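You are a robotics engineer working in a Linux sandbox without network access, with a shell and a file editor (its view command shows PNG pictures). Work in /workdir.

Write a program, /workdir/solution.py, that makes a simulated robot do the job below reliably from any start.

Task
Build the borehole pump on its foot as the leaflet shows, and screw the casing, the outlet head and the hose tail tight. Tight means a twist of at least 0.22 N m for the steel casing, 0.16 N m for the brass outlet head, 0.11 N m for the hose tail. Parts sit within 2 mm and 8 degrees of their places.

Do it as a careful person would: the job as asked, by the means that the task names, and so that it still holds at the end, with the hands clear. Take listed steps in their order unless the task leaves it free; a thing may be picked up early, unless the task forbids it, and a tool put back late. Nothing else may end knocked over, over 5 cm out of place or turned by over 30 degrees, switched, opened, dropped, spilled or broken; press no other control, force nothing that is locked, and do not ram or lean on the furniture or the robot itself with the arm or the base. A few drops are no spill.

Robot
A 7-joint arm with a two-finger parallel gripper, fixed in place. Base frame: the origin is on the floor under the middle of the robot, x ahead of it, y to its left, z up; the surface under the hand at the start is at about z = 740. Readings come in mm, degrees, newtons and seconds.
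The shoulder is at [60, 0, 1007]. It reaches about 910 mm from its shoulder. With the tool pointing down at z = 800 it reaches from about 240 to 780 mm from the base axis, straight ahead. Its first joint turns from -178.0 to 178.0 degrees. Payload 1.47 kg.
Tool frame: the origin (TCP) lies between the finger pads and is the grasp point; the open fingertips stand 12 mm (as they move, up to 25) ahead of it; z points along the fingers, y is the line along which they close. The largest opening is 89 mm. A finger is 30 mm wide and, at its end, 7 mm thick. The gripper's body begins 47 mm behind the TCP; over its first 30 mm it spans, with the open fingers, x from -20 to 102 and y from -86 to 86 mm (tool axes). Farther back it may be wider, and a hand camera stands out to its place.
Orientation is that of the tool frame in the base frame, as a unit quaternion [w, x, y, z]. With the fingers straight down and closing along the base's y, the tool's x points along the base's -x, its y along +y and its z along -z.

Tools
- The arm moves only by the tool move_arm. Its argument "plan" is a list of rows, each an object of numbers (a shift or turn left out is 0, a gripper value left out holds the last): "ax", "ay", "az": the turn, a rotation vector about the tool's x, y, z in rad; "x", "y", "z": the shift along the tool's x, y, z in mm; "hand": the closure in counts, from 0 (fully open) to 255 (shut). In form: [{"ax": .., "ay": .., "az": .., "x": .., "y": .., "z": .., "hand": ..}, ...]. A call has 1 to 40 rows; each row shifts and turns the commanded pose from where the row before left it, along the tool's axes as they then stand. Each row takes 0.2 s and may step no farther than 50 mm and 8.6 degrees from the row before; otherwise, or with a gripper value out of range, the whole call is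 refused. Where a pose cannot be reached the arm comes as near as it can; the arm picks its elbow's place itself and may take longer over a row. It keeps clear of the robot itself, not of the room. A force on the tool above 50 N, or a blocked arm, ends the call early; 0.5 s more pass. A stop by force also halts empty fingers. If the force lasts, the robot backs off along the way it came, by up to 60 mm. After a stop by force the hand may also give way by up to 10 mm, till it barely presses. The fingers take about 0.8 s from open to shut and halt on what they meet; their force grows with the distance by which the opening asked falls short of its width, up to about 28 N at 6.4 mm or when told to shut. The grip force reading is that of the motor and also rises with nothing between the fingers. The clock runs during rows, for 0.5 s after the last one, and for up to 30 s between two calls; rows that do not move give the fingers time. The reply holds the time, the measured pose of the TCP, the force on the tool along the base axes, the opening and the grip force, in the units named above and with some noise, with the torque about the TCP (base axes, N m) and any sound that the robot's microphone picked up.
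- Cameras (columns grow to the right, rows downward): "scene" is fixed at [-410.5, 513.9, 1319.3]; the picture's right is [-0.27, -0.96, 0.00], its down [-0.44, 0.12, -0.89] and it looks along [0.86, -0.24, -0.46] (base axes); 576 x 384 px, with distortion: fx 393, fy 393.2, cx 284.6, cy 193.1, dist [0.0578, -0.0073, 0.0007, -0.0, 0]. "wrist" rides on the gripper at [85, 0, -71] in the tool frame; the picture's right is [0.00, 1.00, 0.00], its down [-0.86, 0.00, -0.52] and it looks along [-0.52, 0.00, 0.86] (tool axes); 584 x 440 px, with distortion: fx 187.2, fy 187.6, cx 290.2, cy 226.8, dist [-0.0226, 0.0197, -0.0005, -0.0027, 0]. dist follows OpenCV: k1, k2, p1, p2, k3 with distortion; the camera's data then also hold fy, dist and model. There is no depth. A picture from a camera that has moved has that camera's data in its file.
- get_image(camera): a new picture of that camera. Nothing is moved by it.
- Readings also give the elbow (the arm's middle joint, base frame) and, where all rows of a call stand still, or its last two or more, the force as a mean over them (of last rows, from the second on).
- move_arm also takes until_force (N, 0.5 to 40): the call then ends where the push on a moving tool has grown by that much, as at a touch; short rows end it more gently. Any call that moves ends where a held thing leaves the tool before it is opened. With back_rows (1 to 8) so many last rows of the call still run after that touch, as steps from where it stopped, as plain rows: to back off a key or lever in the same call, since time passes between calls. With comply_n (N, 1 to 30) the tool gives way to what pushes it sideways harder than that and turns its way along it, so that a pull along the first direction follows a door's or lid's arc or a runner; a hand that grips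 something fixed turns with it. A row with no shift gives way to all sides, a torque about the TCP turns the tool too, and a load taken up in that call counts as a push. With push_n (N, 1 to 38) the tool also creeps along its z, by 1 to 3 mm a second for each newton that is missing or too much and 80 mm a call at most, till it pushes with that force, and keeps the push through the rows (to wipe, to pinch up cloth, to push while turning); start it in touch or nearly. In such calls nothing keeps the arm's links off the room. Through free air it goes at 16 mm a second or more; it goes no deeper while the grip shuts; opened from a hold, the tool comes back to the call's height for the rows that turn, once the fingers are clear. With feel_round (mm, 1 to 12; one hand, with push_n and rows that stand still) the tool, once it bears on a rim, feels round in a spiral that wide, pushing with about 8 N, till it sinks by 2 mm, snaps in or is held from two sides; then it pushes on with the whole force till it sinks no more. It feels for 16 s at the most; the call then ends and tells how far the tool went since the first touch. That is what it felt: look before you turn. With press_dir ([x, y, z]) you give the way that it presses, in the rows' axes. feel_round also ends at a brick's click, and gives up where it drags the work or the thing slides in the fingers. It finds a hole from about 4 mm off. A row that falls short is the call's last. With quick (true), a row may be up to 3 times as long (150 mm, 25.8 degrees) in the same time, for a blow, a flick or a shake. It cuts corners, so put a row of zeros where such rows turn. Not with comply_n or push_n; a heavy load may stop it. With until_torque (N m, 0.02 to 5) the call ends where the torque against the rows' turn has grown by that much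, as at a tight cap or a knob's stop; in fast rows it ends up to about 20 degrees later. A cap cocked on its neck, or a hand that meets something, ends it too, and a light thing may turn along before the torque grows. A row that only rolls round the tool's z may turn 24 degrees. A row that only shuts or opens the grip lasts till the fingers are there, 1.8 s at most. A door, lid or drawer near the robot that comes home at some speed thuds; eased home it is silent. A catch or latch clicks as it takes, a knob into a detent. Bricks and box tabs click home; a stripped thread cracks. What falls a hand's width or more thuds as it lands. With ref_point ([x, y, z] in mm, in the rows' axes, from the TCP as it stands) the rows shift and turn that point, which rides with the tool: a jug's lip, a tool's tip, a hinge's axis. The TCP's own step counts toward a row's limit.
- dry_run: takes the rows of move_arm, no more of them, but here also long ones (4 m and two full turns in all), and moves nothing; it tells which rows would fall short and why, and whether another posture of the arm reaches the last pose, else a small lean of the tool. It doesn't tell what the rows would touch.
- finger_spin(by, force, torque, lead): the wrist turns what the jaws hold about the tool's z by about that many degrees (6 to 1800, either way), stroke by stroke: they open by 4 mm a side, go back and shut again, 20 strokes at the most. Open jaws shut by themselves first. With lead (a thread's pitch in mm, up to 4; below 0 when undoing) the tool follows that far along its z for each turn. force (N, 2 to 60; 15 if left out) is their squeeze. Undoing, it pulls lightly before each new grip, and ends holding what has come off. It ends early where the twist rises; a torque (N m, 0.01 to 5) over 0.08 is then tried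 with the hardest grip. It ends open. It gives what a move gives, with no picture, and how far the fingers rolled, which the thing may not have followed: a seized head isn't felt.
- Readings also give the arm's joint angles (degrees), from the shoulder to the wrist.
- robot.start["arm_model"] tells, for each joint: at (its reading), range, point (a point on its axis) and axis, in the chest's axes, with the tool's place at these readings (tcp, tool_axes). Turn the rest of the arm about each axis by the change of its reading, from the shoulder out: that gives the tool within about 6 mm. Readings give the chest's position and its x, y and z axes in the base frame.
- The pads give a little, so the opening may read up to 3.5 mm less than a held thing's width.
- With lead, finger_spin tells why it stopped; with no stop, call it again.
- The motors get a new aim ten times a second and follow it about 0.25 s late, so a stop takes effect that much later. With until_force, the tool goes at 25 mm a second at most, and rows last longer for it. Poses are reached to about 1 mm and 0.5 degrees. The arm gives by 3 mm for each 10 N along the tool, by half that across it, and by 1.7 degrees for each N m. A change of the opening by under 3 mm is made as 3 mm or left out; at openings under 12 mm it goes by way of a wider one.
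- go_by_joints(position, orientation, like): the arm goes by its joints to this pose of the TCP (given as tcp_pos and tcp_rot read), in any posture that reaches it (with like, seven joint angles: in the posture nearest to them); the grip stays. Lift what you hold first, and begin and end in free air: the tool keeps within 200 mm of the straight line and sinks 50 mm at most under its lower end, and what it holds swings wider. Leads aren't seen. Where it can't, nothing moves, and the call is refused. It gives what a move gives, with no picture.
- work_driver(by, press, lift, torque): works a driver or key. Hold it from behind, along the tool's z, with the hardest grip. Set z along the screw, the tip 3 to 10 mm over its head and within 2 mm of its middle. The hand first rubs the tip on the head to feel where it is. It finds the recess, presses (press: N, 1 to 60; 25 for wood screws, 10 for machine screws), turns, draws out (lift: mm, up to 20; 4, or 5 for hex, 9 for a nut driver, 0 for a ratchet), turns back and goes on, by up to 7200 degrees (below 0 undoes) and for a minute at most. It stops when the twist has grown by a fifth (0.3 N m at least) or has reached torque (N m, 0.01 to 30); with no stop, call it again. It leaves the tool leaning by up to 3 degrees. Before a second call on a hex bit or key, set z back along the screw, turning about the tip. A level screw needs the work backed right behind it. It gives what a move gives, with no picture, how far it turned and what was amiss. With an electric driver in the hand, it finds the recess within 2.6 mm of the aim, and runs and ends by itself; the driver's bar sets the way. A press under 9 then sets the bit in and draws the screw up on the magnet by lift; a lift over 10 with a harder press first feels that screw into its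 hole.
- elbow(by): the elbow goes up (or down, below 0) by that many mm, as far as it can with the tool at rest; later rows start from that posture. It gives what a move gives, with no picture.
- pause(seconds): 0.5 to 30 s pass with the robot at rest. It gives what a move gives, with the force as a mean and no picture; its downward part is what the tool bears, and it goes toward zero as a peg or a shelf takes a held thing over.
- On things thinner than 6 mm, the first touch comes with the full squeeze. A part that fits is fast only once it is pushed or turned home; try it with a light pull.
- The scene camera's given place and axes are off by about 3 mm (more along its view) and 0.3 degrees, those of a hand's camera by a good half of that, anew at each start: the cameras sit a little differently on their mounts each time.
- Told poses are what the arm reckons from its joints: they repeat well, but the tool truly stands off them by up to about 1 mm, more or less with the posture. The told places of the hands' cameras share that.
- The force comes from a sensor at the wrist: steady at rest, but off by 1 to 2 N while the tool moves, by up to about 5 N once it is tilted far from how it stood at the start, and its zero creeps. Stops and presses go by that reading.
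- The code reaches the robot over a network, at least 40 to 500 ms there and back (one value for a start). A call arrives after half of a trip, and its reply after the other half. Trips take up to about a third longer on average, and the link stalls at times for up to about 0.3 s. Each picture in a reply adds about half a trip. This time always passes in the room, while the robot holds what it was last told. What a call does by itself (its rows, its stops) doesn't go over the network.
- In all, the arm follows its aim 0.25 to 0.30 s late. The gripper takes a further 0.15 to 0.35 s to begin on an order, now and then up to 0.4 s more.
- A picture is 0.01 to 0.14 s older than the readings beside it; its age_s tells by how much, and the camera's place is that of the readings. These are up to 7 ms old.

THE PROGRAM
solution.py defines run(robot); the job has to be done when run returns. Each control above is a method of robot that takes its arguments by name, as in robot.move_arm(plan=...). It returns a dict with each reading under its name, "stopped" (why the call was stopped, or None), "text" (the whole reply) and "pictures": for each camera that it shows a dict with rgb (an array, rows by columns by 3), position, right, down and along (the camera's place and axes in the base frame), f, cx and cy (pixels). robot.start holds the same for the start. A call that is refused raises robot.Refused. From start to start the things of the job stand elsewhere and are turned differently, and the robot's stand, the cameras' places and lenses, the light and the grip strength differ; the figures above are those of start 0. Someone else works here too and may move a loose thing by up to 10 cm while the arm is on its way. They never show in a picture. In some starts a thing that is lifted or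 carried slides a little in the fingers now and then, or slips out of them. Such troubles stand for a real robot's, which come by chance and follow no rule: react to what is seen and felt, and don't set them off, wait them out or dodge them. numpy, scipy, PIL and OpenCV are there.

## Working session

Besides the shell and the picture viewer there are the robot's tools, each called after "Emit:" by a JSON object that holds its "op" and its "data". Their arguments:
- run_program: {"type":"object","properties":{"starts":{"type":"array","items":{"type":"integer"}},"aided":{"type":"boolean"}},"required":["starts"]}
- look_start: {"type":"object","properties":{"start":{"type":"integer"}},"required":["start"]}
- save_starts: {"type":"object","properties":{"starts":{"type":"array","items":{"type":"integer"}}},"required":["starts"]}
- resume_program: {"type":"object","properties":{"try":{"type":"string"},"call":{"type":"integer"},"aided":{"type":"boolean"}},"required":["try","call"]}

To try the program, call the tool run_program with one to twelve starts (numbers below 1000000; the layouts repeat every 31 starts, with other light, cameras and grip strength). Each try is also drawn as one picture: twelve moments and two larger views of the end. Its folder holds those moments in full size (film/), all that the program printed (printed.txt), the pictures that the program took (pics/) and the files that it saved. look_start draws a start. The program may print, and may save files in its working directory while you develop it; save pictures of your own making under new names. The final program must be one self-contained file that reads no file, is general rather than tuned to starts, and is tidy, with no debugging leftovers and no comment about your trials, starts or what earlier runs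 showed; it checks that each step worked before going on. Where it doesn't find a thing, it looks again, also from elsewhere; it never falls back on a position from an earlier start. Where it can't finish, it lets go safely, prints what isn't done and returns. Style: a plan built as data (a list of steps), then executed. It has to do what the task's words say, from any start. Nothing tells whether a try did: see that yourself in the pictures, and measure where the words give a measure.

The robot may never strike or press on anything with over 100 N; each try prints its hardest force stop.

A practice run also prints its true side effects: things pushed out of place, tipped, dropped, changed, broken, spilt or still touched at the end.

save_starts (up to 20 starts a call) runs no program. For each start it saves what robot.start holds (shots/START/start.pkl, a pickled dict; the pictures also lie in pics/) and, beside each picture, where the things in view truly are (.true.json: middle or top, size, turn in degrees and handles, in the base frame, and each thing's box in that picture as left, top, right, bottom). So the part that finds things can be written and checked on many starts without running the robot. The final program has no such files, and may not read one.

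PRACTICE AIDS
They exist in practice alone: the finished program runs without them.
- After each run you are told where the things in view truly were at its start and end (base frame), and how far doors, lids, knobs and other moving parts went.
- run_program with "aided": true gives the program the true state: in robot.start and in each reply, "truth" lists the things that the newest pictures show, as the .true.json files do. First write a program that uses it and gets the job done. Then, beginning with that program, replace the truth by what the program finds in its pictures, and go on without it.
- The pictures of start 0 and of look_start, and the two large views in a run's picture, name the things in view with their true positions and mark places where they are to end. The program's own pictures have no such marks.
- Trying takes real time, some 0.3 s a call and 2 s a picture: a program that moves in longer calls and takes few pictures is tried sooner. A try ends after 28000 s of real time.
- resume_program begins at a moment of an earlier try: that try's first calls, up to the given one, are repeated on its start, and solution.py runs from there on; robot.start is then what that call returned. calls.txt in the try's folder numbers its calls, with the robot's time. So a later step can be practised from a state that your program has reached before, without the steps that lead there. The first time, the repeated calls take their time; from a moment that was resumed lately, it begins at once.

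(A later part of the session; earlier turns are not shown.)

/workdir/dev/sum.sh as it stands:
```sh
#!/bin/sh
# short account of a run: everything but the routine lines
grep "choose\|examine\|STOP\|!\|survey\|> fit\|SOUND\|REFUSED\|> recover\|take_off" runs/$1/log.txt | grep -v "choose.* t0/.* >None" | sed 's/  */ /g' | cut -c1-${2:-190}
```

Emit:
{"op": "run_program", "data": {"starts": [124,129,132,135,136,138,140,143,145,147,149,150], "aided": true}}

```text
start 124: the program ran to its end; ended at 1288 s after 508 calls; force stops 0; side effects: none; picture: runs/038_start124/film.png
truly, at the start (base frame, mm): blue intake screen middle [378.0, 616.0, 751.0], turned -134.0 degrees; cream impeller middle [202.0, 484.0, 746.0], turned 101.0 degrees; black diffuser middle [575.0, 221.0, 751.0], turned -35.0 degrees; cream impeller middle [284.0, 210.0, 746.0], turned 122.0 degrees; black diffuser middle [462.0, 57.0, 751.0], turned -15.0 degrees; cream impeller middle [136.0, 435.0, 746.0], turned -141.0 degrees; black diffuser middle [369.0, 134.0, 751.0], turned 161.0 degrees; cream impeller middle [323.0, 298.0, 746.0], turned 22.0 degrees; black diffuser middle [539.0, 123.0, 751.0], turned -67.0 degrees; cream impeller middle [410.0, 423.0, 746.0], turned -60.0 degrees; black diffuser middle [665.0, 210.0, 751.0], turned -48.0 degrees; green shaft guide middle [699.0, 143.0, 755.0], turned 118.0 degrees; red poppet middle [186.0, 332.0, 755.0], turned 1.0 degrees; steel casing middle [628.0, -3.0, 812.0], turned -3.0 degrees; brass outlet head middle [424.0, 194.0, 758.0], turned -146.0 degrees; hose tail middle [292.0, 351.0, 763.0], turned 134.0 degrees
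truly, at the end (base frame, mm): blue intake screen middle [445.0, 290.0, 779.0], turned -152.0 degrees; steel casing middle [445.0, 290.0, 864.0], turned 38.0 degrees; brass outlet head middle [445.0, 290.0, 948.0], turned -128.0 degrees; hose tail middle [445.0, 290.0, 980.0], turned 125.0 degrees; leaflet middle [622.0, 457.0, 873.0], turned -44.0 degrees; small drilled block middle [301.0, 491.0, 751.0], turned -45.0 degrees
Trouble with the intake screen: the fingers did not close on the intake screen
The pump is built, and its three threads are tight.
calls 508 real 1236 s

start 129: the program ran to its end; ended at 1233 s after 506 calls; force stops 0; side effects: none; picture: runs/038_start129/film.png
truly, at the start (base frame, mm): blue intake screen middle [460.0, 422.0, 751.0], turned -64.0 degrees; cream impeller middle [633.0, 212.0, 746.0], turned 151.0 degrees; black diffuser middle [642.0, 105.0, 751.0], turned 133.0 degrees; cream impeller middle [574.0, 375.0, 746.0], turned 108.0 degrees; black diffuser middle [639.0, -84.0, 751.0], turned -4.0 degrees; cream impeller middle [378.0, 317.0, 746.0], turned -6.0 degrees; black diffuser middle [412.0, 157.0, 751.0], turned -163.0 degrees; cream impeller middle [606.0, 303.0, 746.0], turned -5.0 degrees; black diffuser middle [694.0, -9.0, 751.0], turned 118.0 degrees; cream impeller middle [296.0, 461.0, 746.0], turned 108.0 degrees; black diffuser middle [455.0, 228.0, 751.0], turned 53.0 degrees; green shaft guide middle [765.0, 32.0, 755.0], turned 20.0 degrees; red poppet middle [314.0, 372.0, 755.0], turned 69.0 degrees; steel casing middle [710.0, 168.0, 812.0], turned 87.0 degrees; brass outlet head middle [553.0, 78.0, 758.0], turned -140.0 degrees; hose tail middle [517.0, 183.0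, 763.0], turned 142.0 degrees
truly, at the end (base frame, mm): blue intake screen middle [516.0, 290.0, 779.0], turned -75.0 degrees; steel casing middle [516.0, 290.0, 864.0], turned 123.0 degrees; brass outlet head middle [516.0, 290.0, 948.0], turned -108.0 degrees; hose tail middle [516.0, 290.0, 980.0], turned 161.0 degrees; leaflet middle [699.0, 463.0, 873.0], turned -46.0 degrees; small drilled block middle [371.0, 491.0, 751.0], turned -45.0 degrees
Trouble with the intake screen: the fingers did not close on the intake screen
The pump is built, and its three threads are tight.
calls 506 real 1387 s

start 132: the program ran to its end; ended at 1110 s after 466 calls; force stops 0; side effects: none; picture: runs/038_start132/film.png
truly, at the start (base frame, mm): blue intake screen middle [497.0, 522.0, 751.0], turned 81.0 degrees; cream impeller middle [339.0, 453.0, 746.0], turned 12.0 degrees; black diffuser middle [479.0, 212.0, 751.0], turned -59.0 degrees; cream impeller middle [457.0, 696.0, 746.0], turned 152.0 degrees; black diffuser middle [630.0, 434.0, 751.0], turned -23.0 degrees; cream impeller middle [261.0, 499.0, 746.0], turned -38.0 degrees; black diffuser middle [635.0, 319.0, 751.0], turned 2.0 degrees; cream impeller middle [504.0, 627.0, 746.0], turned 127.0 degrees; black diffuser middle [712.0, 378.0, 751.0], turned -57.0 degrees; cream impeller middle [432.0, 329.0, 746.0], turned -43.0 degrees; black diffuser middle [760.0, 124.0, 751.0], turned 65.0 degrees; green shaft guide middle [532.0, 283.0, 755.0], turned -7.0 degrees; red poppet middle [407.0, 480.0, 755.0], turned 52.0 degrees; steel casing middle [814.0, 283.0, 812.0], turned -97.0 degrees; brass outlet head middle [635.0, 164.0, 758.0], turned -35.0 degrees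; hose tail middle [450.0, 424.0, 763.0], turned -21.0 degrees
truly, at the end (base frame, mm): blue intake screen middle [552.0, 396.0, 779.0], turned 99.0 degrees; steel casing middle [552.0, 396.0, 864.0], turned -69.0 degrees; brass outlet head middle [552.0, 396.0, 948.0], turned -4.0 degrees; hose tail middle [552.0, 396.0, 980.0], turned -27.0 degrees; leaflet middle [738.0, 582.0, 873.0], turned -45.0 degrees; small drilled block middle [407.0, 598.0, 751.0], turned -45.0 degrees
The pump is built, and its three threads are tight.
calls 466 real 1068 s

start 135: the program ran to its end; ended at 1206 s after 485 calls; force stops 0; side effects: none; picture: runs/038_start135/film.png
truly, at the start (base frame, mm): blue intake screen middle [424.0, 238.0, 751.0], turned -39.0 degrees; cream impeller middle [502.0, 185.0, 746.0], turned 32.0 degrees; black diffuser middle [444.0, 149.0, 751.0], turned -53.0 degrees; cream impeller middle [331.0, 399.0, 746.0], turned 59.0 degrees; black diffuser middle [718.0, 218.0, 751.0], turned 129.0 degrees; cream impeller middle [317.0, 282.0, 746.0], turned -16.0 degrees; black diffuser middle [569.0, 101.0, 751.0], turned 33.0 degrees; cream impeller middle [352.0, 206.0, 746.0], turned -25.0 degrees; black diffuser middle [660.0, 166.0, 751.0], turned 0.0 degrees; cream impeller middle [644.0, 13.0, 746.0], turned 11.0 degrees; black diffuser middle [554.0, 367.0, 751.0], turned -13.0 degrees; green shaft guide middle [833.0, 112.0, 755.0], turned 110.0 degrees; red poppet middle [395.0, 325.0, 755.0], turned 101.0 degrees; steel casing middle [677.0, 293.0, 812.0], turned -118.0 degrees; brass outlet head middle [762.0, 60.0, 758.0], turned -70.0 degrees; hose tail middle [496.0, 328.0, 763.0], turned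 123.0 degrees
truly, at the end (base frame, mm): blue intake screen middle [586.0, 219.0, 779.0], turned -59.0 degrees; steel casing middle [587.0, 219.0, 864.0], turned -90.0 degrees; brass outlet head middle [587.0, 219.0, 948.0], turned -51.0 degrees; hose tail middle [587.0, 219.0, 980.0], turned 116.0 degrees; leaflet middle [773.0, 406.0, 873.0], turned -45.0 degrees; small drilled block middle [442.0, 421.0, 751.0], turned -45.0 degrees
Trouble with the impeller: the fingers did not close on the impeller
The pump is built, and its three threads are tight.
calls 485 real 1170 s

start 136: the program ran to its end; ended at 1019 s after 416 calls; force stops 0; side effects: none; picture: runs/038_start136/film.png
truly, at the start (base frame, mm): blue intake screen middle [483.0, 491.0, 751.0], turned -44.0 degrees; cream impeller middle [310.0, 255.0, 746.0], turned 133.0 degrees; black diffuser middle [422.0, 252.0, 751.0], turned 48.0 degrees; cream impeller middle [265.0, 408.0, 746.0], turned 40.0 degrees; black diffuser middle [601.0, 240.0, 751.0], turned 7.0 degrees; cream impeller middle [204.0, 439.0, 746.0], turned 100.0 degrees; black diffuser middle [563.0, 108.0, 751.0], turned 171.0 degrees; cream impeller middle [534.0, 446.0, 746.0], turned -43.0 degrees; black diffuser middle [367.0, 308.0, 751.0], turned -62.0 degrees; cream impeller middle [644.0, 310.0, 746.0], turned 79.0 degrees; black diffuser middle [499.0, 188.0, 751.0], turned -106.0 degrees; green shaft guide middle [658.0, 38.0, 755.0], turned -143.0 degrees; red poppet middle [354.0, 420.0, 755.0], turned -76.0 degrees; steel casing middle [578.0, 392.0, 812.0], turned -145.0 degrees; brass outlet head middle [729.0, 148.0, 758.0], turned 56.0 degrees; hose tail middle [412.0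, 385.0, 763.0], turned -105.0 degrees
truly, at the end (base frame, mm): blue intake screen middle [481.0, 325.0, 779.0], turned -46.0 degrees; steel casing middle [481.0, 325.0, 864.0], turned -106.0 degrees; brass outlet head middle [481.0, 325.0, 948.0], turned 99.0 degrees; hose tail middle [481.0, 325.0, 980.0], turned -105.0 degrees; leaflet middle [670.0, 512.0, 873.0], turned -45.0 degrees; small drilled block middle [336.0, 527.0, 751.0], turned -45.0 degrees
The pump is built, and its three threads are tight.
calls 416 real 998 s

start 138: the program ran to its end; ended at 1343 s after 589 calls; force stops 0; side effects: none; picture: runs/038_start138/film.png
truly, at the start (base frame, mm): blue intake screen middle [611.0, 415.0, 751.0], turned 177.0 degrees; cream impeller middle [390.0, 412.0, 746.0], turned 136.0 degrees; black diffuser middle [525.0, 226.0, 751.0], turned -32.0 degrees; cream impeller middle [221.0, 489.0, 746.0], turned 135.0 degrees; black diffuser middle [681.0, 86.0, 751.0], turned 130.0 degrees; cream impeller middle [485.0, 558.0, 746.0], turned -3.0 degrees; black diffuser middle [508.0, 101.0, 751.0], turned 175.0 degrees; cream impeller middle [334.0, 472.0, 746.0], turned 38.0 degrees; black diffuser middle [423.0, 263.0, 751.0], turned -176.0 degrees; cream impeller middle [370.0, 656.0, 746.0], turned 41.0 degrees; black diffuser middle [534.0, 478.0, 751.0], turned -135.0 degrees; green shaft guide middle [638.0, 167.0, 755.0], turned 122.0 degrees; red poppet middle [239.0, 559.0, 755.0], turned -67.0 degrees; steel casing middle [847.0, 195.0, 812.0], turned -176.0 degrees; brass outlet head middle [740.0, 176.0, 758.0], turned 55.0 degrees; hose tail middle [359.0, 310.0, 763.0], turned -18.0 degrees
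truly, at the end (base frame, mm): blue intake screen middle [516.0, 360.0, 779.0], turned -173.0 degrees; steel casing middle [516.0, 361.0, 864.0], turned -132.0 degrees; brass outlet head middle [516.0, 361.0, 948.0], turned 96.0 degrees; hose tail middle [516.0, 361.0, 980.0], turned -28.0 degrees; leaflet middle [703.0, 547.0, 873.0], turned -45.0 degrees; small drilled block middle [371.0, 562.0, 751.0], turned -45.0 degrees
Trouble with the intake screen: the fingers did not close on the intake screen
Trouble with the casing: stopped in row 7: the held thing left the tool; the commanded pose is now the measured one
The pump is built, and its three threads are tight.
calls 589 real 1194 s

start 140: the program ran to its end; ended at 1960 s after 915 calls; force stops 0; side effects: none; picture: runs/038_start140/film.png
truly, at the start (base frame, mm): blue intake screen middle [499.0, 374.0, 751.0], turned 55.0 degrees; cream impeller middle [593.0, 264.0, 746.0], turned -135.0 degrees; black diffuser middle [312.0, 365.0, 751.0], turned 107.0 degrees; cream impeller middle [433.0, 612.0, 746.0], turned 171.0 degrees; black diffuser middle [475.0, 80.0, 751.0], turned -89.0 degrees; cream impeller middle [241.0, 259.0, 746.0], turned -9.0 degrees; black diffuser middle [575.0, 32.0, 751.0], turned -99.0 degrees; cream impeller middle [398.0, 321.0, 746.0], turned 130.0 degrees; black diffuser middle [320.0, 223.0, 751.0], turned 2.0 degrees; cream impeller middle [545.0, 154.0, 746.0], turned 118.0 degrees; black diffuser middle [641.0, -54.0, 751.0], turned 38.0 degrees; green shaft guide middle [862.0, 220.0, 755.0], turned 158.0 degrees; red poppet middle [220.0, 461.0, 755.0], turned -79.0 degrees; steel casing middle [780.0, 58.0, 812.0], turned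 -13.0 degrees; brass outlet head middle [693.0, 115.0, 758.0], turned -99.0 degrees; hose tail middle [179.0, 370.0, 763.0], turned 18.0 degrees
truly, at the end (base frame, mm): blue intake screen middle [481.0, 255.0, 779.0], turned 59.0 degrees; steel casing middle [481.0, 255.0, 864.0], turned 68.0 degrees; brass outlet head middle [481.0, 255.0, 948.0], turned -71.0 degrees; hose tail middle [481.0, 255.0, 980.0], turned -30.0 degrees; leaflet middle [676.0, 425.0, 873.0], turned -43.0 degrees; small drilled block middle [336.0, 456.0, 751.0], turned -45.0 degrees
Trouble with the impeller: stopped in row 4: the held thing left the tool; the commanded pose is now the measured one
Trouble with the casing: stopped in row 8: the held thing left the tool; the commanded pose is now the measured one
The pump is built, and its three threads are tight.
calls 915 real 1618 s

start 143: the program ran to its end; ended at 1107 s after 415 calls; force stops 0; side effects: none; picture: runs/038_start143/film.png
truly, at the start (base frame, mm): blue intake screen middle [572.0, 383.0, 751.0], turned 35.0 degrees; cream impeller middle [436.0, 236.0, 746.0], turned 63.0 degrees; black diffuser middle [385.0, 170.0, 751.0], turned 33.0 degrees; cream impeller middle [331.0, 233.0, 746.0], turned -43.0 degrees; black diffuser middle [833.0, 50.0, 751.0], turned -176.0 degrees; cream impeller middle [576.0, 160.0, 746.0], turned -157.0 degrees; black diffuser middle [715.0, 78.0, 751.0], turned -23.0 degrees; cream impeller middle [346.0, 355.0, 746.0], turned 114.0 degrees; black diffuser middle [629.0, 98.0, 751.0], turned 138.0 degrees; cream impeller middle [422.0, 325.0, 746.0], turned -171.0 degrees; black diffuser middle [617.0, 301.0, 751.0], turned -170.0 degrees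; green shaft guide middle [702.0, 214.0, 755.0], turned 170.0 degrees; red poppet middle [445.0, 547.0, 755.0], turned 65.0 degrees; steel casing middle [571.0, 7.0, 812.0], turned -13.0 degrees; brass outlet head middle [494.0, 126.0, 758.0], turned -52.0 degrees; hose tail middle [313.0, 457.0, 763.0], turned 109.0 degrees
truly, at the end (base frame, mm): blue intake screen middle [551.0, 254.0, 779.0], turned 38.0 degrees; steel casing middle [552.0, 255.0, 864.0], turned 19.0 degrees; brass outlet head middle [552.0, 255.0, 948.0], turned -34.0 degrees; hose tail middle [552.0, 255.0, 980.0], turned 77.0 degrees; leaflet middle [736.0, 442.0, 873.0], turned -46.0 degrees; small drilled block middle [407.0, 456.0, 751.0], turned -45.0 degrees
The pump is built, and its three threads are tight.
calls 415 real 1144 s

start 145: the program ran to its end; ended at 1138 s after 427 calls; force stops 0; side effects: none; picture: runs/038_start145/film.png
truly, at the start (base frame, mm): blue intake screen middle [576.0, 423.0, 751.0], turned -133.0 degrees; cream impeller middle [420.0, 668.0, 746.0], turned -7.0 degrees; black diffuser middle [475.0, 220.0, 751.0], turned -118.0 degrees; cream impeller middle [329.0, 460.0, 746.0], turned 45.0 degrees; black diffuser middle [685.0, 168.0, 751.0], turned 155.0 degrees; cream impeller middle [465.0, 447.0, 746.0], turned -180.0 degrees; black diffuser middle [320.0, 287.0, 751.0], turned 83.0 degrees; cream impeller middle [393.0, 377.0, 746.0], turned 41.0 degrees; black diffuser middle [611.0, 222.0, 751.0], turned -19.0 degrees; cream impeller middle [239.0, 480.0, 746.0], turned -55.0 degrees; black diffuser middle [796.0, 67.0, 751.0], turned -166.0 degrees; green shaft guide middle [505.0, 109.0, 755.0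], turned -6.0 degrees; red poppet middle [308.0, 398.0, 755.0], turned 49.0 degrees; steel casing middle [745.0, 267.0, 812.0], turned -24.0 degrees; brass outlet head middle [616.0, 29.0, 758.0], turned 35.0 degrees; hose tail middle [503.0, 535.0, 763.0], turned -7.0 degrees
truly, at the end (base frame, mm): blue intake screen middle [552.0, 325.0, 779.0], turned -99.0 degrees; steel casing middle [552.0, 325.0, 864.0], turned -10.0 degrees; brass outlet head middle [552.0, 325.0, 948.0], turned 72.0 degrees; hose tail middle [552.0, 325.0, 980.0], turned -47.0 degrees; leaflet middle [711.0, 525.0, 873.0], turned -46.0 degrees; small drilled block middle [407.0, 527.0, 751.0], turned -45.0 degrees
The pump is built, and its three threads are tight.
calls 427 real 1103 s

start 147: the program ran to its end; ended at 1058 s after 426 calls; force stops 0; side effects: none; picture: runs/038_start147/film.png
truly, at the start (base frame, mm): blue intake screen middle [671.0, 285.0, 751.0], turned -79.0 degrees; cream impeller middle [590.0, 333.0, 746.0], turned 180.0 degrees; black diffuser middle [623.0, -67.0, 751.0], turned 106.0 degrees; cream impeller middle [659.0, 207.0, 746.0], turned 110.0 degrees; black diffuser middle [543.0, 24.0, 751.0], turned -80.0 degrees; cream impeller middle [474.0, 536.0, 746.0], turned 92.0 degrees; black diffuser middle [671.0, 20.0, 751.0], turned -92.0 degrees; cream impeller middle [510.0, 257.0, 746.0], turned -46.0 degrees; black diffuser middle [410.0, -109.0, 751.0], turned -18.0 degrees; cream impeller middle [420.0, 95.0, 746.0], turned -148.0 degrees; black diffuser middle [404.0, 288.0, 751.0], turned 154.0 degrees; green shaft guide middle [484.0, -58.0, 755.0], turned -174.0 degrees; red poppet middle [480.0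, 376.0, 755.0], turned 106.0 degrees; steel casing middle [771.0, -75.0, 812.0], turned 147.0 degrees; brass outlet head middle [605.0, -232.0, 758.0], turned -166.0 degrees; hose tail middle [387.0, 432.0, 763.0], turned -109.0 degrees
truly, at the end (base frame, mm): blue intake screen middle [570.0, 190.0, 779.0], turned -93.0 degrees; steel casing middle [570.0, 190.0, 864.0], turned 170.0 degrees; brass outlet head middle [570.0, 190.0, 948.0], turned -117.0 degrees; hose tail middle [570.0, 190.0, 980.0], turned -133.0 degrees; leaflet middle [825.0, 193.0, 873.0], turned -91.0 degrees; small drilled block middle [610.0, 435.0, 751.0], turned -90.0 degrees
The pump is built, and its three threads are tight.
calls 426 real 1157 s

start 149: the program ran to its end; ended at 1077 s after 430 calls; force stops 0; side effects: none; picture: runs/038_start149/film.png
truly, at the start (base frame, mm): blue intake screen middle [510.0, 394.0, 751.0], turned -54.0 degrees; cream impeller middle [496.0, 560.0, 746.0], turned -132.0 degrees; black diffuser middle [577.0, 83.0, 751.0], turned 7.0 degrees; cream impeller middle [600.0, 363.0, 746.0], turned 86.0 degrees; black diffuser middle [523.0, 180.0, 751.0], turned 93.0 degrees; cream impeller middle [255.0, 307.0, 746.0], turned 117.0 degrees; black diffuser middle [403.0, 238.0, 751.0], turned 78.0 degrees; cream impeller middle [327.0, 413.0, 746.0], turned -33.0 degrees; black diffuser middle [575.0, -42.0, 751.0], turned 61.0 degrees; cream impeller middle [467.0, 292.0, 746.0], turned 9.0 degrees; black diffuser middle [752.0, 5.0, 751.0], turned 58.0 degrees; green shaft guide middle [722.0, 209.0, 755.0], turned -76.0 degrees; red poppet middle [369.0, 314.0, 755.0], turned 79.0 degrees; steel casing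 middle [707.0, 108.0, 812.0], turned 57.0 degrees; brass outlet head middle [634.0, 150.0, 758.0], turned -48.0 degrees; hose tail middle [313.0, 520.0, 763.0], turned -141.0 degrees
truly, at the end (base frame, mm): blue intake screen middle [552.0, 254.0, 779.0], turned -116.0 degrees; steel casing middle [552.0, 255.0, 864.0], turned 77.0 degrees; brass outlet head middle [552.0, 255.0, 948.0], turned -28.0 degrees; hose tail middle [552.0, 255.0, 980.0], turned 169.0 degrees; leaflet middle [750.0, 422.0, 873.0], turned -47.0 degrees; small drilled block middle [407.0, 456.0, 751.0], turned -45.0 degrees
The pump is built, and its three threads are tight.
calls 430 real 1429 s

start 150: the program ran to its end; ended at 1190 s after 497 calls; force stops 0; side effects: none; picture: runs/038_start150/film.png
truly, at the start (base frame, mm): blue intake screen middle [495.0, 460.0, 751.0], turned -35.0 degrees; cream impeller middle [169.0, 373.0, 746.0], turned -139.0 degrees; black diffuser middle [687.0, 68.0, 751.0], turned -21.0 degrees; cream impeller middle [273.0, 320.0, 746.0], turned 62.0 degrees; black diffuser middle [550.0, 125.0, 751.0], turned -42.0 degrees; cream impeller middle [399.0, 291.0, 746.0], turned -101.0 degrees; black diffuser middle [637.0, 322.0, 751.0], turned 99.0 degrees; cream impeller middle [326.0, 441.0, 746.0], turned 48.0 degrees; black diffuser middle [458.0, 164.0, 751.0], turned -142.0 degrees; cream impeller middle [468.0, 357.0, 745.0], turned 73.0 degrees; black diffuser middle [560.0, 399.0, 751.0], turned 163.0 degrees; green shaft guide middle [677.0, 229.0, 755.0], turned 133.0 degrees; red poppet middle [250.0, 392.0, 755.0], turned -128.0 degrees; steel casing middle [763.0, 191.0, 812.0], turned -24.0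 degrees; brass outlet head middle [598.0, 203.0, 758.0], turned -133.0 degrees; hose tail middle [364.0, 199.0, 763.0], turned 9.0 degrees
truly, at the end (base frame, mm): blue intake screen middle [516.0, 290.0, 779.0], turned -90.0 degrees; steel casing middle [516.0, 290.0, 864.0], turned 12.0 degrees; brass outlet head middle [516.0, 290.0, 948.0], turned -113.0 degrees; hose tail middle [516.0, 290.0, 980.0], turned 5.0 degrees; leaflet middle [703.0, 476.0, 873.0], turned -45.0 degrees; small drilled block middle [371.0, 491.0, 751.0], turned -45.0 degrees
Trouble with the poppet: stopped in row 11: the held thing left the tool; the commanded pose is now the measured one
The pump is built, and its three threads are tight.
calls 497 real 1190 s
```

```bash
cd /workdir; cp -r src tmp/src_ctx6a; for r in 140 138 150; do echo == $r; dev/sum.sh 038_start$r 175 | grep -v "> fit\|finger_spin the tw\|torque grew\|! carry\|! set_aside" | awk '!($2 ~ /examine\((poppet|tail)/ && / t0\/0 \[/)' | cut -c1-175| head -60; done; python tmp/st.py 037 038
```

```text
== 140
73 survey() -> None 16 parts ()
179 STOP move_arm stopped in row 4: the held thing left the tool; the commanded pose is now the measured one
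179 > recover (impeller@105)
247 survey() -> None 11 parts ()
363 choose(shaft guide) -> casing[780.4 57.4 811.9] t0/0 P[778.4 60.3 867.3] y-55 l15.0 r-65 >15.0 
392 examine(casing[ 661.3 -108.3 831.4] t0/109) -> casing[ 662.6 -128.6 767.5] t90/94 []
392 choose(shaft guide) -> guide[863.6 219. 755. ] t0/0 P[858.1 211. 767.2] y55 l57.0 r52 >57.0 
422 examine(guide[631.8 208.6 755. ] t0/91) -> guide[631.5 208.6 755. ] t0/0 [('ft guide', [630.0, 209.0, 755.0], 148.0, 0)]
461 choose(casing) -> casing[ 662.6 -128.6 767.5] t90/94 P[ 662.1 -121.1 779.1] y94 l-33.0 r93 >57.0 
496 examine(casing[579.1 139.6 811.4] t0/-105) -> casing[580.8 140.8 812. ] t180/-180 [('l casing', [579.0, 140.0, 812.0], 20.0, 180)]
496 choose(casing) -> casing[580.8 140.8 812. ] t180/-180 P[575.9 130.3 861.6] y65 l57.0 r73 >-33.0 
529 examine(casing[581.7 77.4 766.6] t90/-97) -> casing[582.7 77.5 767.5] t90/-97 [('l casing', [581.0, 78.0, 767.0], -7.0, 90)]
529 choose(casing) -> casing[582.7 77.5 767.5] t90/-97 P[581.8 70.1 779.1] y-97 l-33.0 r-89 >57.0 
561 examine(casing[526.4 59.3 810.8] t0/49) -> casing[527.1 61.2 812. ] t0/0 [('l casing', [527.0, 60.0, 812.0], 3.0, 0)]
571 STOP move_arm stopped in row 8: the held thing left the tool; the commanded pose is now the measured one
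571 > recover (casing@52)
621 examine(casing[595.3 76. 767.5] t90/143) -> casing[598.7 78.1 767.5] t90/145 [('l casing', [598.0, 78.0, 768.0], 55.0, 90)]
639 survey() -> None 3 parts (casing[598.7 78.1 767.5] t90/145)
639 choose(casing) -> casing[598.7 78.1 767.5] t90/145 P[592.6 82.4 779.1] y145 l-33.0 r124 >57.0 
672 examine(casing[577.7 138.2 810.7] t0/138) -> casing[579.5 140.3 812. ] t180/-180 [('l casing', [578.0, 140.0, 812.0], 20.0, 180)]
672 choose(casing) -> casing[579.5 140.3 812. ] t180/-180 P[582.7 133.5 865.6] y-65 l-33.0 r-66 >57.0 
695 examine(casing[579.5 140.3 812. ] t180/-180) -> casing[579.4 140.2 812. ] t180/-180 [('l casing', [578.0, 140.0, 812.0], 20.0, 180)]
695 choose(casing) -> casing[579.4 140.2 812. ] t180/-180 P[580. 147.7 865.6] y85 l-33.0 r57 >57.0 
718 examine(casing[579.4 140.2 812. ] t180/-180) -> casing[579.5 140.4 812.1] t180/-180 [('l casing', [578.0, 140.0, 812.0], 20.0, 180)]
718 choose(casing) -> casing[579.5 140.4 812.1] t180/-180 P[578.8 132.9 865.6] y-95 l-33.0 r-95 >57.0 
741 examine(casing[579.5 140.4 812.1] t180/-180) -> casing[579.5 140.4 812. ] t180/-180 [('l casing', [578.0, 140.0, 812.0], 20.0, 180)]
741 choose(casing) -> casing[579.5 140.4 812. ] t180/-180 P[580.5 128.9 861.6] y95 l57.0 r104 >-33.0 
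775 examine(casing[580.2 76. 766.7] t90/-97) -> casing[581.2 76.2 767.5] t90/-97 [('l casing', [580.0, 77.0, 767.0], -7.0, 90)]
775 choose(casing) -> casing[581.2 76.2 767.5] t90/-97 P[580.3 68.7 779.1] y-97 l-33.0 r-90 >57.0 
809 examine(casing[570.1 26.5 811.1] t0/39) -> casing[570.3 26.9 812. ] t0/0 [('l casing', [570.0, 27.0, 812.0], 34.0, 0)]
== 138
72 survey() -> None 16 parts ()
88 ! close_on: Trouble('the fingers did not close on the intake screen')
88 > recover (intake screen@29)
158 survey() -> None 16 parts ()
329 choose(impeller) -> impeller[370. 657.1 745.5] t0/0 P[371.2 659.8 769.1] y65 l15.0 r0 >15.0 
359 examine(impeller[307.5 455.7 745. ] t0/-131) -> impeller[307.2 456.1 745.5] t0/0 [('impeller', [307.0, 456.0, 746.0], 113.0, 0)]
438 STOP move_arm stopped in row 7: the held thing left the tool; the commanded pose is now the measured one
438 > recover (casing@52)
488 survey() -> None 3 parts ()
== 150
73 survey() -> None 16 parts ()
304 STOP move_arm stopped in row 11: the held thing left the tool; the commanded pose is now the measured one
304 > recover (poppet@176)
353 examine(poppet[392.5 344.3 754.2] t36/176) -> poppet[392.7 344.1 754.2] t36/174 [('d poppet', [393.0, 343.0, 754.0], -159.0, 35)]
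371 survey() -> None 4 parts (poppet[392.7 344.1 754.2] t36/174)
371 choose(poppet) -> poppet[392.7 344.1 754.2] t36/174 P[381.7 345.1 786.2] y174 l9.0 r131 >None 
037_start103 90 intake screen [19.5, 'feel', -2.3] 28.78
037_start95 302 impeller [2.0, 1.9, 1.9, 2.1, 3.0] 123.68
038_start129 409 casing [3.3, 'feel', 1.8, 'feel', -3.0] 56.06
038_start136 145 impeller [46.1, 47.4, -3.0] 86.08
038_start149 219 impeller [29.7, -3.0] 123.88
038_start149 332 casing [134.1, 'feel', 3.3, 'feel', -3.0] 56.16
038_start150 402 casing [2.8, 'feel', -3.0] 55.96
intake screen  n 24 short [-3.2 -3.  -3.  -1.  19.5] gauge [27.7 27.9 28.6 29.1 29.3] share [0.85 0.87 0.89]
impeller       n119 short [-3.  -3.  -2.5 -0.6 46.1] gauge [ 66.5  67.  104.8 142.8 143.2] share [0.5  0.63 0.72]
diffuser       n119 short [-3.  -3.  -3.  -0.5  1.1] gauge [ 63.6  63.9 102.  139.9 141.4] share [0.58 0.65 0.7 ]
shaft guide    n 23 short [-3.  -3.  -3.  -1.3  0.2] gauge [158.2 158.6 158.8 159.  159.2] share [0.73 0.84 0.87]
poppet         n 23 short [-3.  -3.  -3.   0.1  0.8] gauge [176.1 176.2 176.4 176.5 176.6] share [0.68 0.74 0.74]
casing         n 23 short [ -3.   -3.   -1.    2.4 134.1] gauge [55.9 55.9 56.1 56.3 56.4] share [0.44 0.76 0.83]
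outlet head    n 23 short [-3.  -3.  -3.  -0.   0.5] gauge [194.6 194.6 194.8 195.  195.1] share [0.79 0.81 0.85]
hose tail      n 23 short [-3.  -3.  -2.6 -1.  -0.6] gauge [220.5 221.2 221.4 221.6 221.6] share [0.55 0.6  0.72]
```

```bash
cd /workdir; awk '$1>=363 && $1<=378' runs/038_start140/log.txt | cut -c1-200; awk '$1>=371 && $1<=376' runs/038_start140/full.txt | cut -c1-420; echo; awk '$1>=672 && $1<=680' runs/038_start140/log.txt | cut -c1-200;  grep -h -A2 "> set_aside" runs/03[678]*/log.txt | grep lower | sed 's/.*-> //' | cut -c1-60 | head -50
```

```text
363   gauge(diffuser@140) -> 140.00 
363 > fit (shaft guide@159)
363   choose(shaft guide) -> casing[780.4  57.4 811.9] t0/0 P[778.4  60.3 867.3] y-55 l15.0 r-65 >15.0 
368   rims casing[780.4  57.4 812. ] t0/0 moved [ 1.  -0.2 -0.3] share 0.82 tilt 0.0
368   rims casing[780.4  57.4 812. ] t180/-180 moved [ 1.  -0.2 -0.3] share 0.82 tilt 180.0
370   lower(P[779.5  60.1 867. ] y-55 l15.0 r-65) -> 0.00 d[0.3 0.5 0.1] F[0.1, 0.2, -0.1]
371   close_on(casing[781.5  57.2 811.7] t0/0, P[779.5  60.1 867. ] y-55 l15.0 r-65, 55.00) -> None o54.4 G[-10.9  -0.   54.4] l15.0 j[  9  54  -2  54 -13  65  69]
371 > set_aside (15.00)
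371 > carry (P[ 661.  -104.7  887.3] y-85 l15.0 r-81)
373   lower(P[ 661.  -104.7  864.3] y-85 l15.0 r-81) -> 22.37 d[ 0.2 -0.8  0. ] F[0.1, -1.1, -1.1]
371 move_arm t: 724.6 | tcp_pos: [779.4, 60.3, 867.2] | force: [-0.5, -0.1, -0.1] | mean force: [-0.27, -0.13, 0.03] | wrist_torque: [-0.01, -0.02, 0.0] | opening: 54.4 | finger_force: 27.0 | joint angles: [9.8, 54.1, -2.0, 54.9, -13.3, 65.0, 69.2]
372 move_arm t: 728.4 | tcp_pos: [660.7, -104.9, 886.9] | force: [-0.3, 0.2, -2.2] | wrist_torque: [-0.06, 0.06, 0.0] | opening: 54.4 | finger_force: 26.0 | joint angles: [2.0, 29.6, -8.7, 92.0, -12.9, 56.8, 86.8]
373 move_arm t: 729.6 | tcp_pos: [661.2, -105.5, 886.7] | force: [0.1, -1.1, -1.1] | wrist_torque: [-0.06, 0.02, 0.0] | opening: 54.4 | finger_force: 26.5 | joint angles: [2.1, 29.6, -8.8, 92.1, -13.0, 56.6, 86.9] | stopped in row 2: the force on the tool changed by as much as was asked; the commanded pose now lies on the row's line, as far along as the tool got
374 move_arm t: 730.9 | tcp_pos: [661.0, -104.8, 886.9] | force: [0.1, -0.2, -0.3] | mean force: [0.09, -0.52, -0.66] | wrist_torque: [0.02, 0.03, 0.0] | opening: 66.0 | finger_force: 0.1 | joint angles: [1.8, 29.7, -8.6, 91.9, -12.5, 56.8, 86.5]
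375 move_arm t: 732.9 | tcp_pos: [660.6, -104.4, 1093.8] | force: [-0.3, 0.1, -0.5] | wrist_torque: [-0.03, -0.01, 0.02] | opening: 66.0 | finger_force: 0.0 | joint angles: [2.0, 27.3, -9.3, 61.6, -10.3, 88.5, 79.1]
376 move_arm t: 734.2 | tcp_pos: [660.5, -104.3, 1094.3] | force: [-0.1, -0.1, -0.3] | mean force: [-0.01, -0.07, -0.26] | wrist_torque: [0.0, 0.01, 0.01] | opening: 88.8 | finger_force: 0.1 | joint angles: [2.0, 27.3, -9.3, 61.6, -10.4, 88.5, 79.1]

672   rims casing[576.3 136.8 812. ] t0/0 moved [4.8 2.7 0. ] share 0.65 tilt 0.0
672   rims casing[576.3 136.8 812. ] t0/0 moved [ 1.5  1.  -0. ] share 0.53 tilt 0.0
672   rims casing[576.3 136.8 812. ] t0/0 moved [1.6 4.1 0. ] share 0.68 tilt 0.0
672   rims casing[576.3 136.8 812. ] t0/0 moved [ 3.1  4.1 -0. ] share 0.57 tilt 0.0
672   rims casing[576.3 136.8 812. ] t180/-180 moved [4.8 2.7 0. ] share 0.65 tilt 180.0
672   rims casing[576.3 136.8 812. ] t180/-180 moved [ 1.5  1.  -0. ] share 0.53 tilt 180.0
672   rims casing[576.3 136.8 812. ] t180/-180 moved [1.6 4.1 0. ] share 0.68 tilt 180.0
672   rims casing[576.3 136.8 812. ] t180/-180 moved [ 3.1  4.1 -0. ] share 0.57 tilt 180.0
672   rims casing[579.5 140.2 812. ] t0/0 moved [ 1.6 -0.7  0. ] share 0.65 tilt 0.0
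672   rims casing[579.5 140.2 812. ] t0/0 moved [-1.7 -2.4 -0.1] share 0.53 tilt 0.0
672   rims casing[579.5 140.2 812. ] t0/0 moved [-1.6  0.7  0. ] share 0.68 tilt 0.0
672   rims casing[579.5 140.2 812. ] t0/0 moved [-0.1  0.7  0. ] share 0.57 tilt 0.0
672   rims casing[579.5 140.2 812. ] t180/-180 moved [ 1.6 -0.7  0. ] share 0.65 tilt 180.0
672   rims casing[579.5 140.2 812. ] t180/-180 moved [-1.7 -2.4 -0.1] share 0.53 tilt 180.0
672   rims casing[579.5 140.2 812. ] t180/-180 moved [-1.6  0.7  0. ] share 0.68 tilt 180.0
672   rims casing[579.5 140.2 812. ] t180/-180 moved [-0.1  0.7  0. ] share 0.57 tilt 180.0
672   examine(casing[577.7 138.2 810.7] t0/138) -> casing[579.5 140.3 812. ] t180/-180 [('l casing', [578.0, 140.0, 812.0], 20.0, 180)]
672   choose(casing) -> casing[579.5 140.3 812. ] t180/-180 P[582.7 133.5 865.6] y-65 l-33.0 r-66 >57.0 
677   rims casing[579.5 140.3 812. ] t0/0 moved [-0.  -3.5 -0. ] share 0.40 tilt 0.0
677   rims casing[579.5 140.3 812. ] t180/-180 moved [-0.  -3.5 -0. ] share 0.40 tilt 180.0
3.09 d[0.  0.5 0. ] F[0.8, 0.0, 0.2]
2.20 d[ 0.5 -0.1  0. ] F[0.4, 0.1, 0.7]
2.83 d[-0.4  0.2  0. ] F[0.0, -0.4, 1.8]
3.09 d[-0.  -0.1  0. ] F[0.4, 0.6, -2.0]
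3.09 d[-0.3 -0.1  0. ] F[0.1, -0.2, 0.8]
2.87 d[-0.1  0.1  0. ] F[0.3, 0.1, -2.3]
4.75 d[-0.4  0.6  0. ] F[0.5, -0.8, 0.8]
3.90 d[-0.   0.1  0. ] F[-0.1, -1.2, 1.5]
4.41 d[ 0.3 -0.1  0. ] F[-0.7, 0.1, -0.1]
-0.83 d[-0.2  0.  -0.8] F[-0.2, -0.2, -0.6]
2.19 d[-0.5  0.3  0. ] F[0.0, -0.2, 0.4]
3.49 d[-0.5 -0.8  0. ] F[-0.3, -0.5, -3.7]
3.80 d[-0.  -0.9  0. ] F[0.0, 0.6, 0.2]
2.99 d[0.6 0.9 0. ] F[-0.2, 0.4, 0.6]
3.61 d[-0.  -0.1  0. ] F[0.0, 1.3, 1.3]
3.48 d[-0.1  0.2  0. ] F[0.3, 1.6, 0.9]
2.39 d[ 0.  -0.1  0. ] F[-0.2, -0.1, 0.7]
5.67 d[-0.1 -0.4  0. ] F[-0.2, -0.1, -2.0]
2.59 d[0.6 0.2 0. ] F[0.3, 0.0, 0.4]
2.89 d[-0.1  0.6  0. ] F[1.0, 0.3, 0.9]
2.84 d[-0.1  0.2  0. ] F[1.1, 0.5, 0.6]
3.21 d[0.1 0.4 0. ] F[0.9, 0.1, 0.8]
2.84 d[-0.5  0.1  0. ] F[1.0, 0.5, -1.8]
3.33 d[-0.8 -0.9  0. ] F[0.8, 0.9, 0.4]
2.93 d[ 0.6 -0.2  0. ] F[1.1, 0.5, 0.2]
3.11 d[0.7 0.3 0. ] F[0.5, 0.8, 0.3]
2.91 d[-0.2  1.   0. ] F[-0.8, 0.0, -0.2]
2.51 d[-0.5  0.5  0. ] F[0.0, 0.6, 0.5]
22.37 d[ 0.2 -0.8  0. ] F[0.1, -1.1, -1.1]
2.96 d[0.5 0.2 0. ] F[0.3, -0.3, 0.0]
2.39 d[-0.1 -0.5  0. ] F[0.3, 0.1, -3.3]
2.31 d[0.2 0.  0. ] F[-0.3, 0.4, -0.2]
1.79 d[0.1 0.7 0. ] F[-0.2, 0.3, -3.5]
1.69 d[ 0.4 -0.1  0. ] F[0.3, 0.1, -3.5]
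2.42 d[0.  0.3 0. ] F[-0.2, 0.4, -2.4]
2.09 d[0.1 0.7 0. ] F[0.0, 0.3, -3.7]
```

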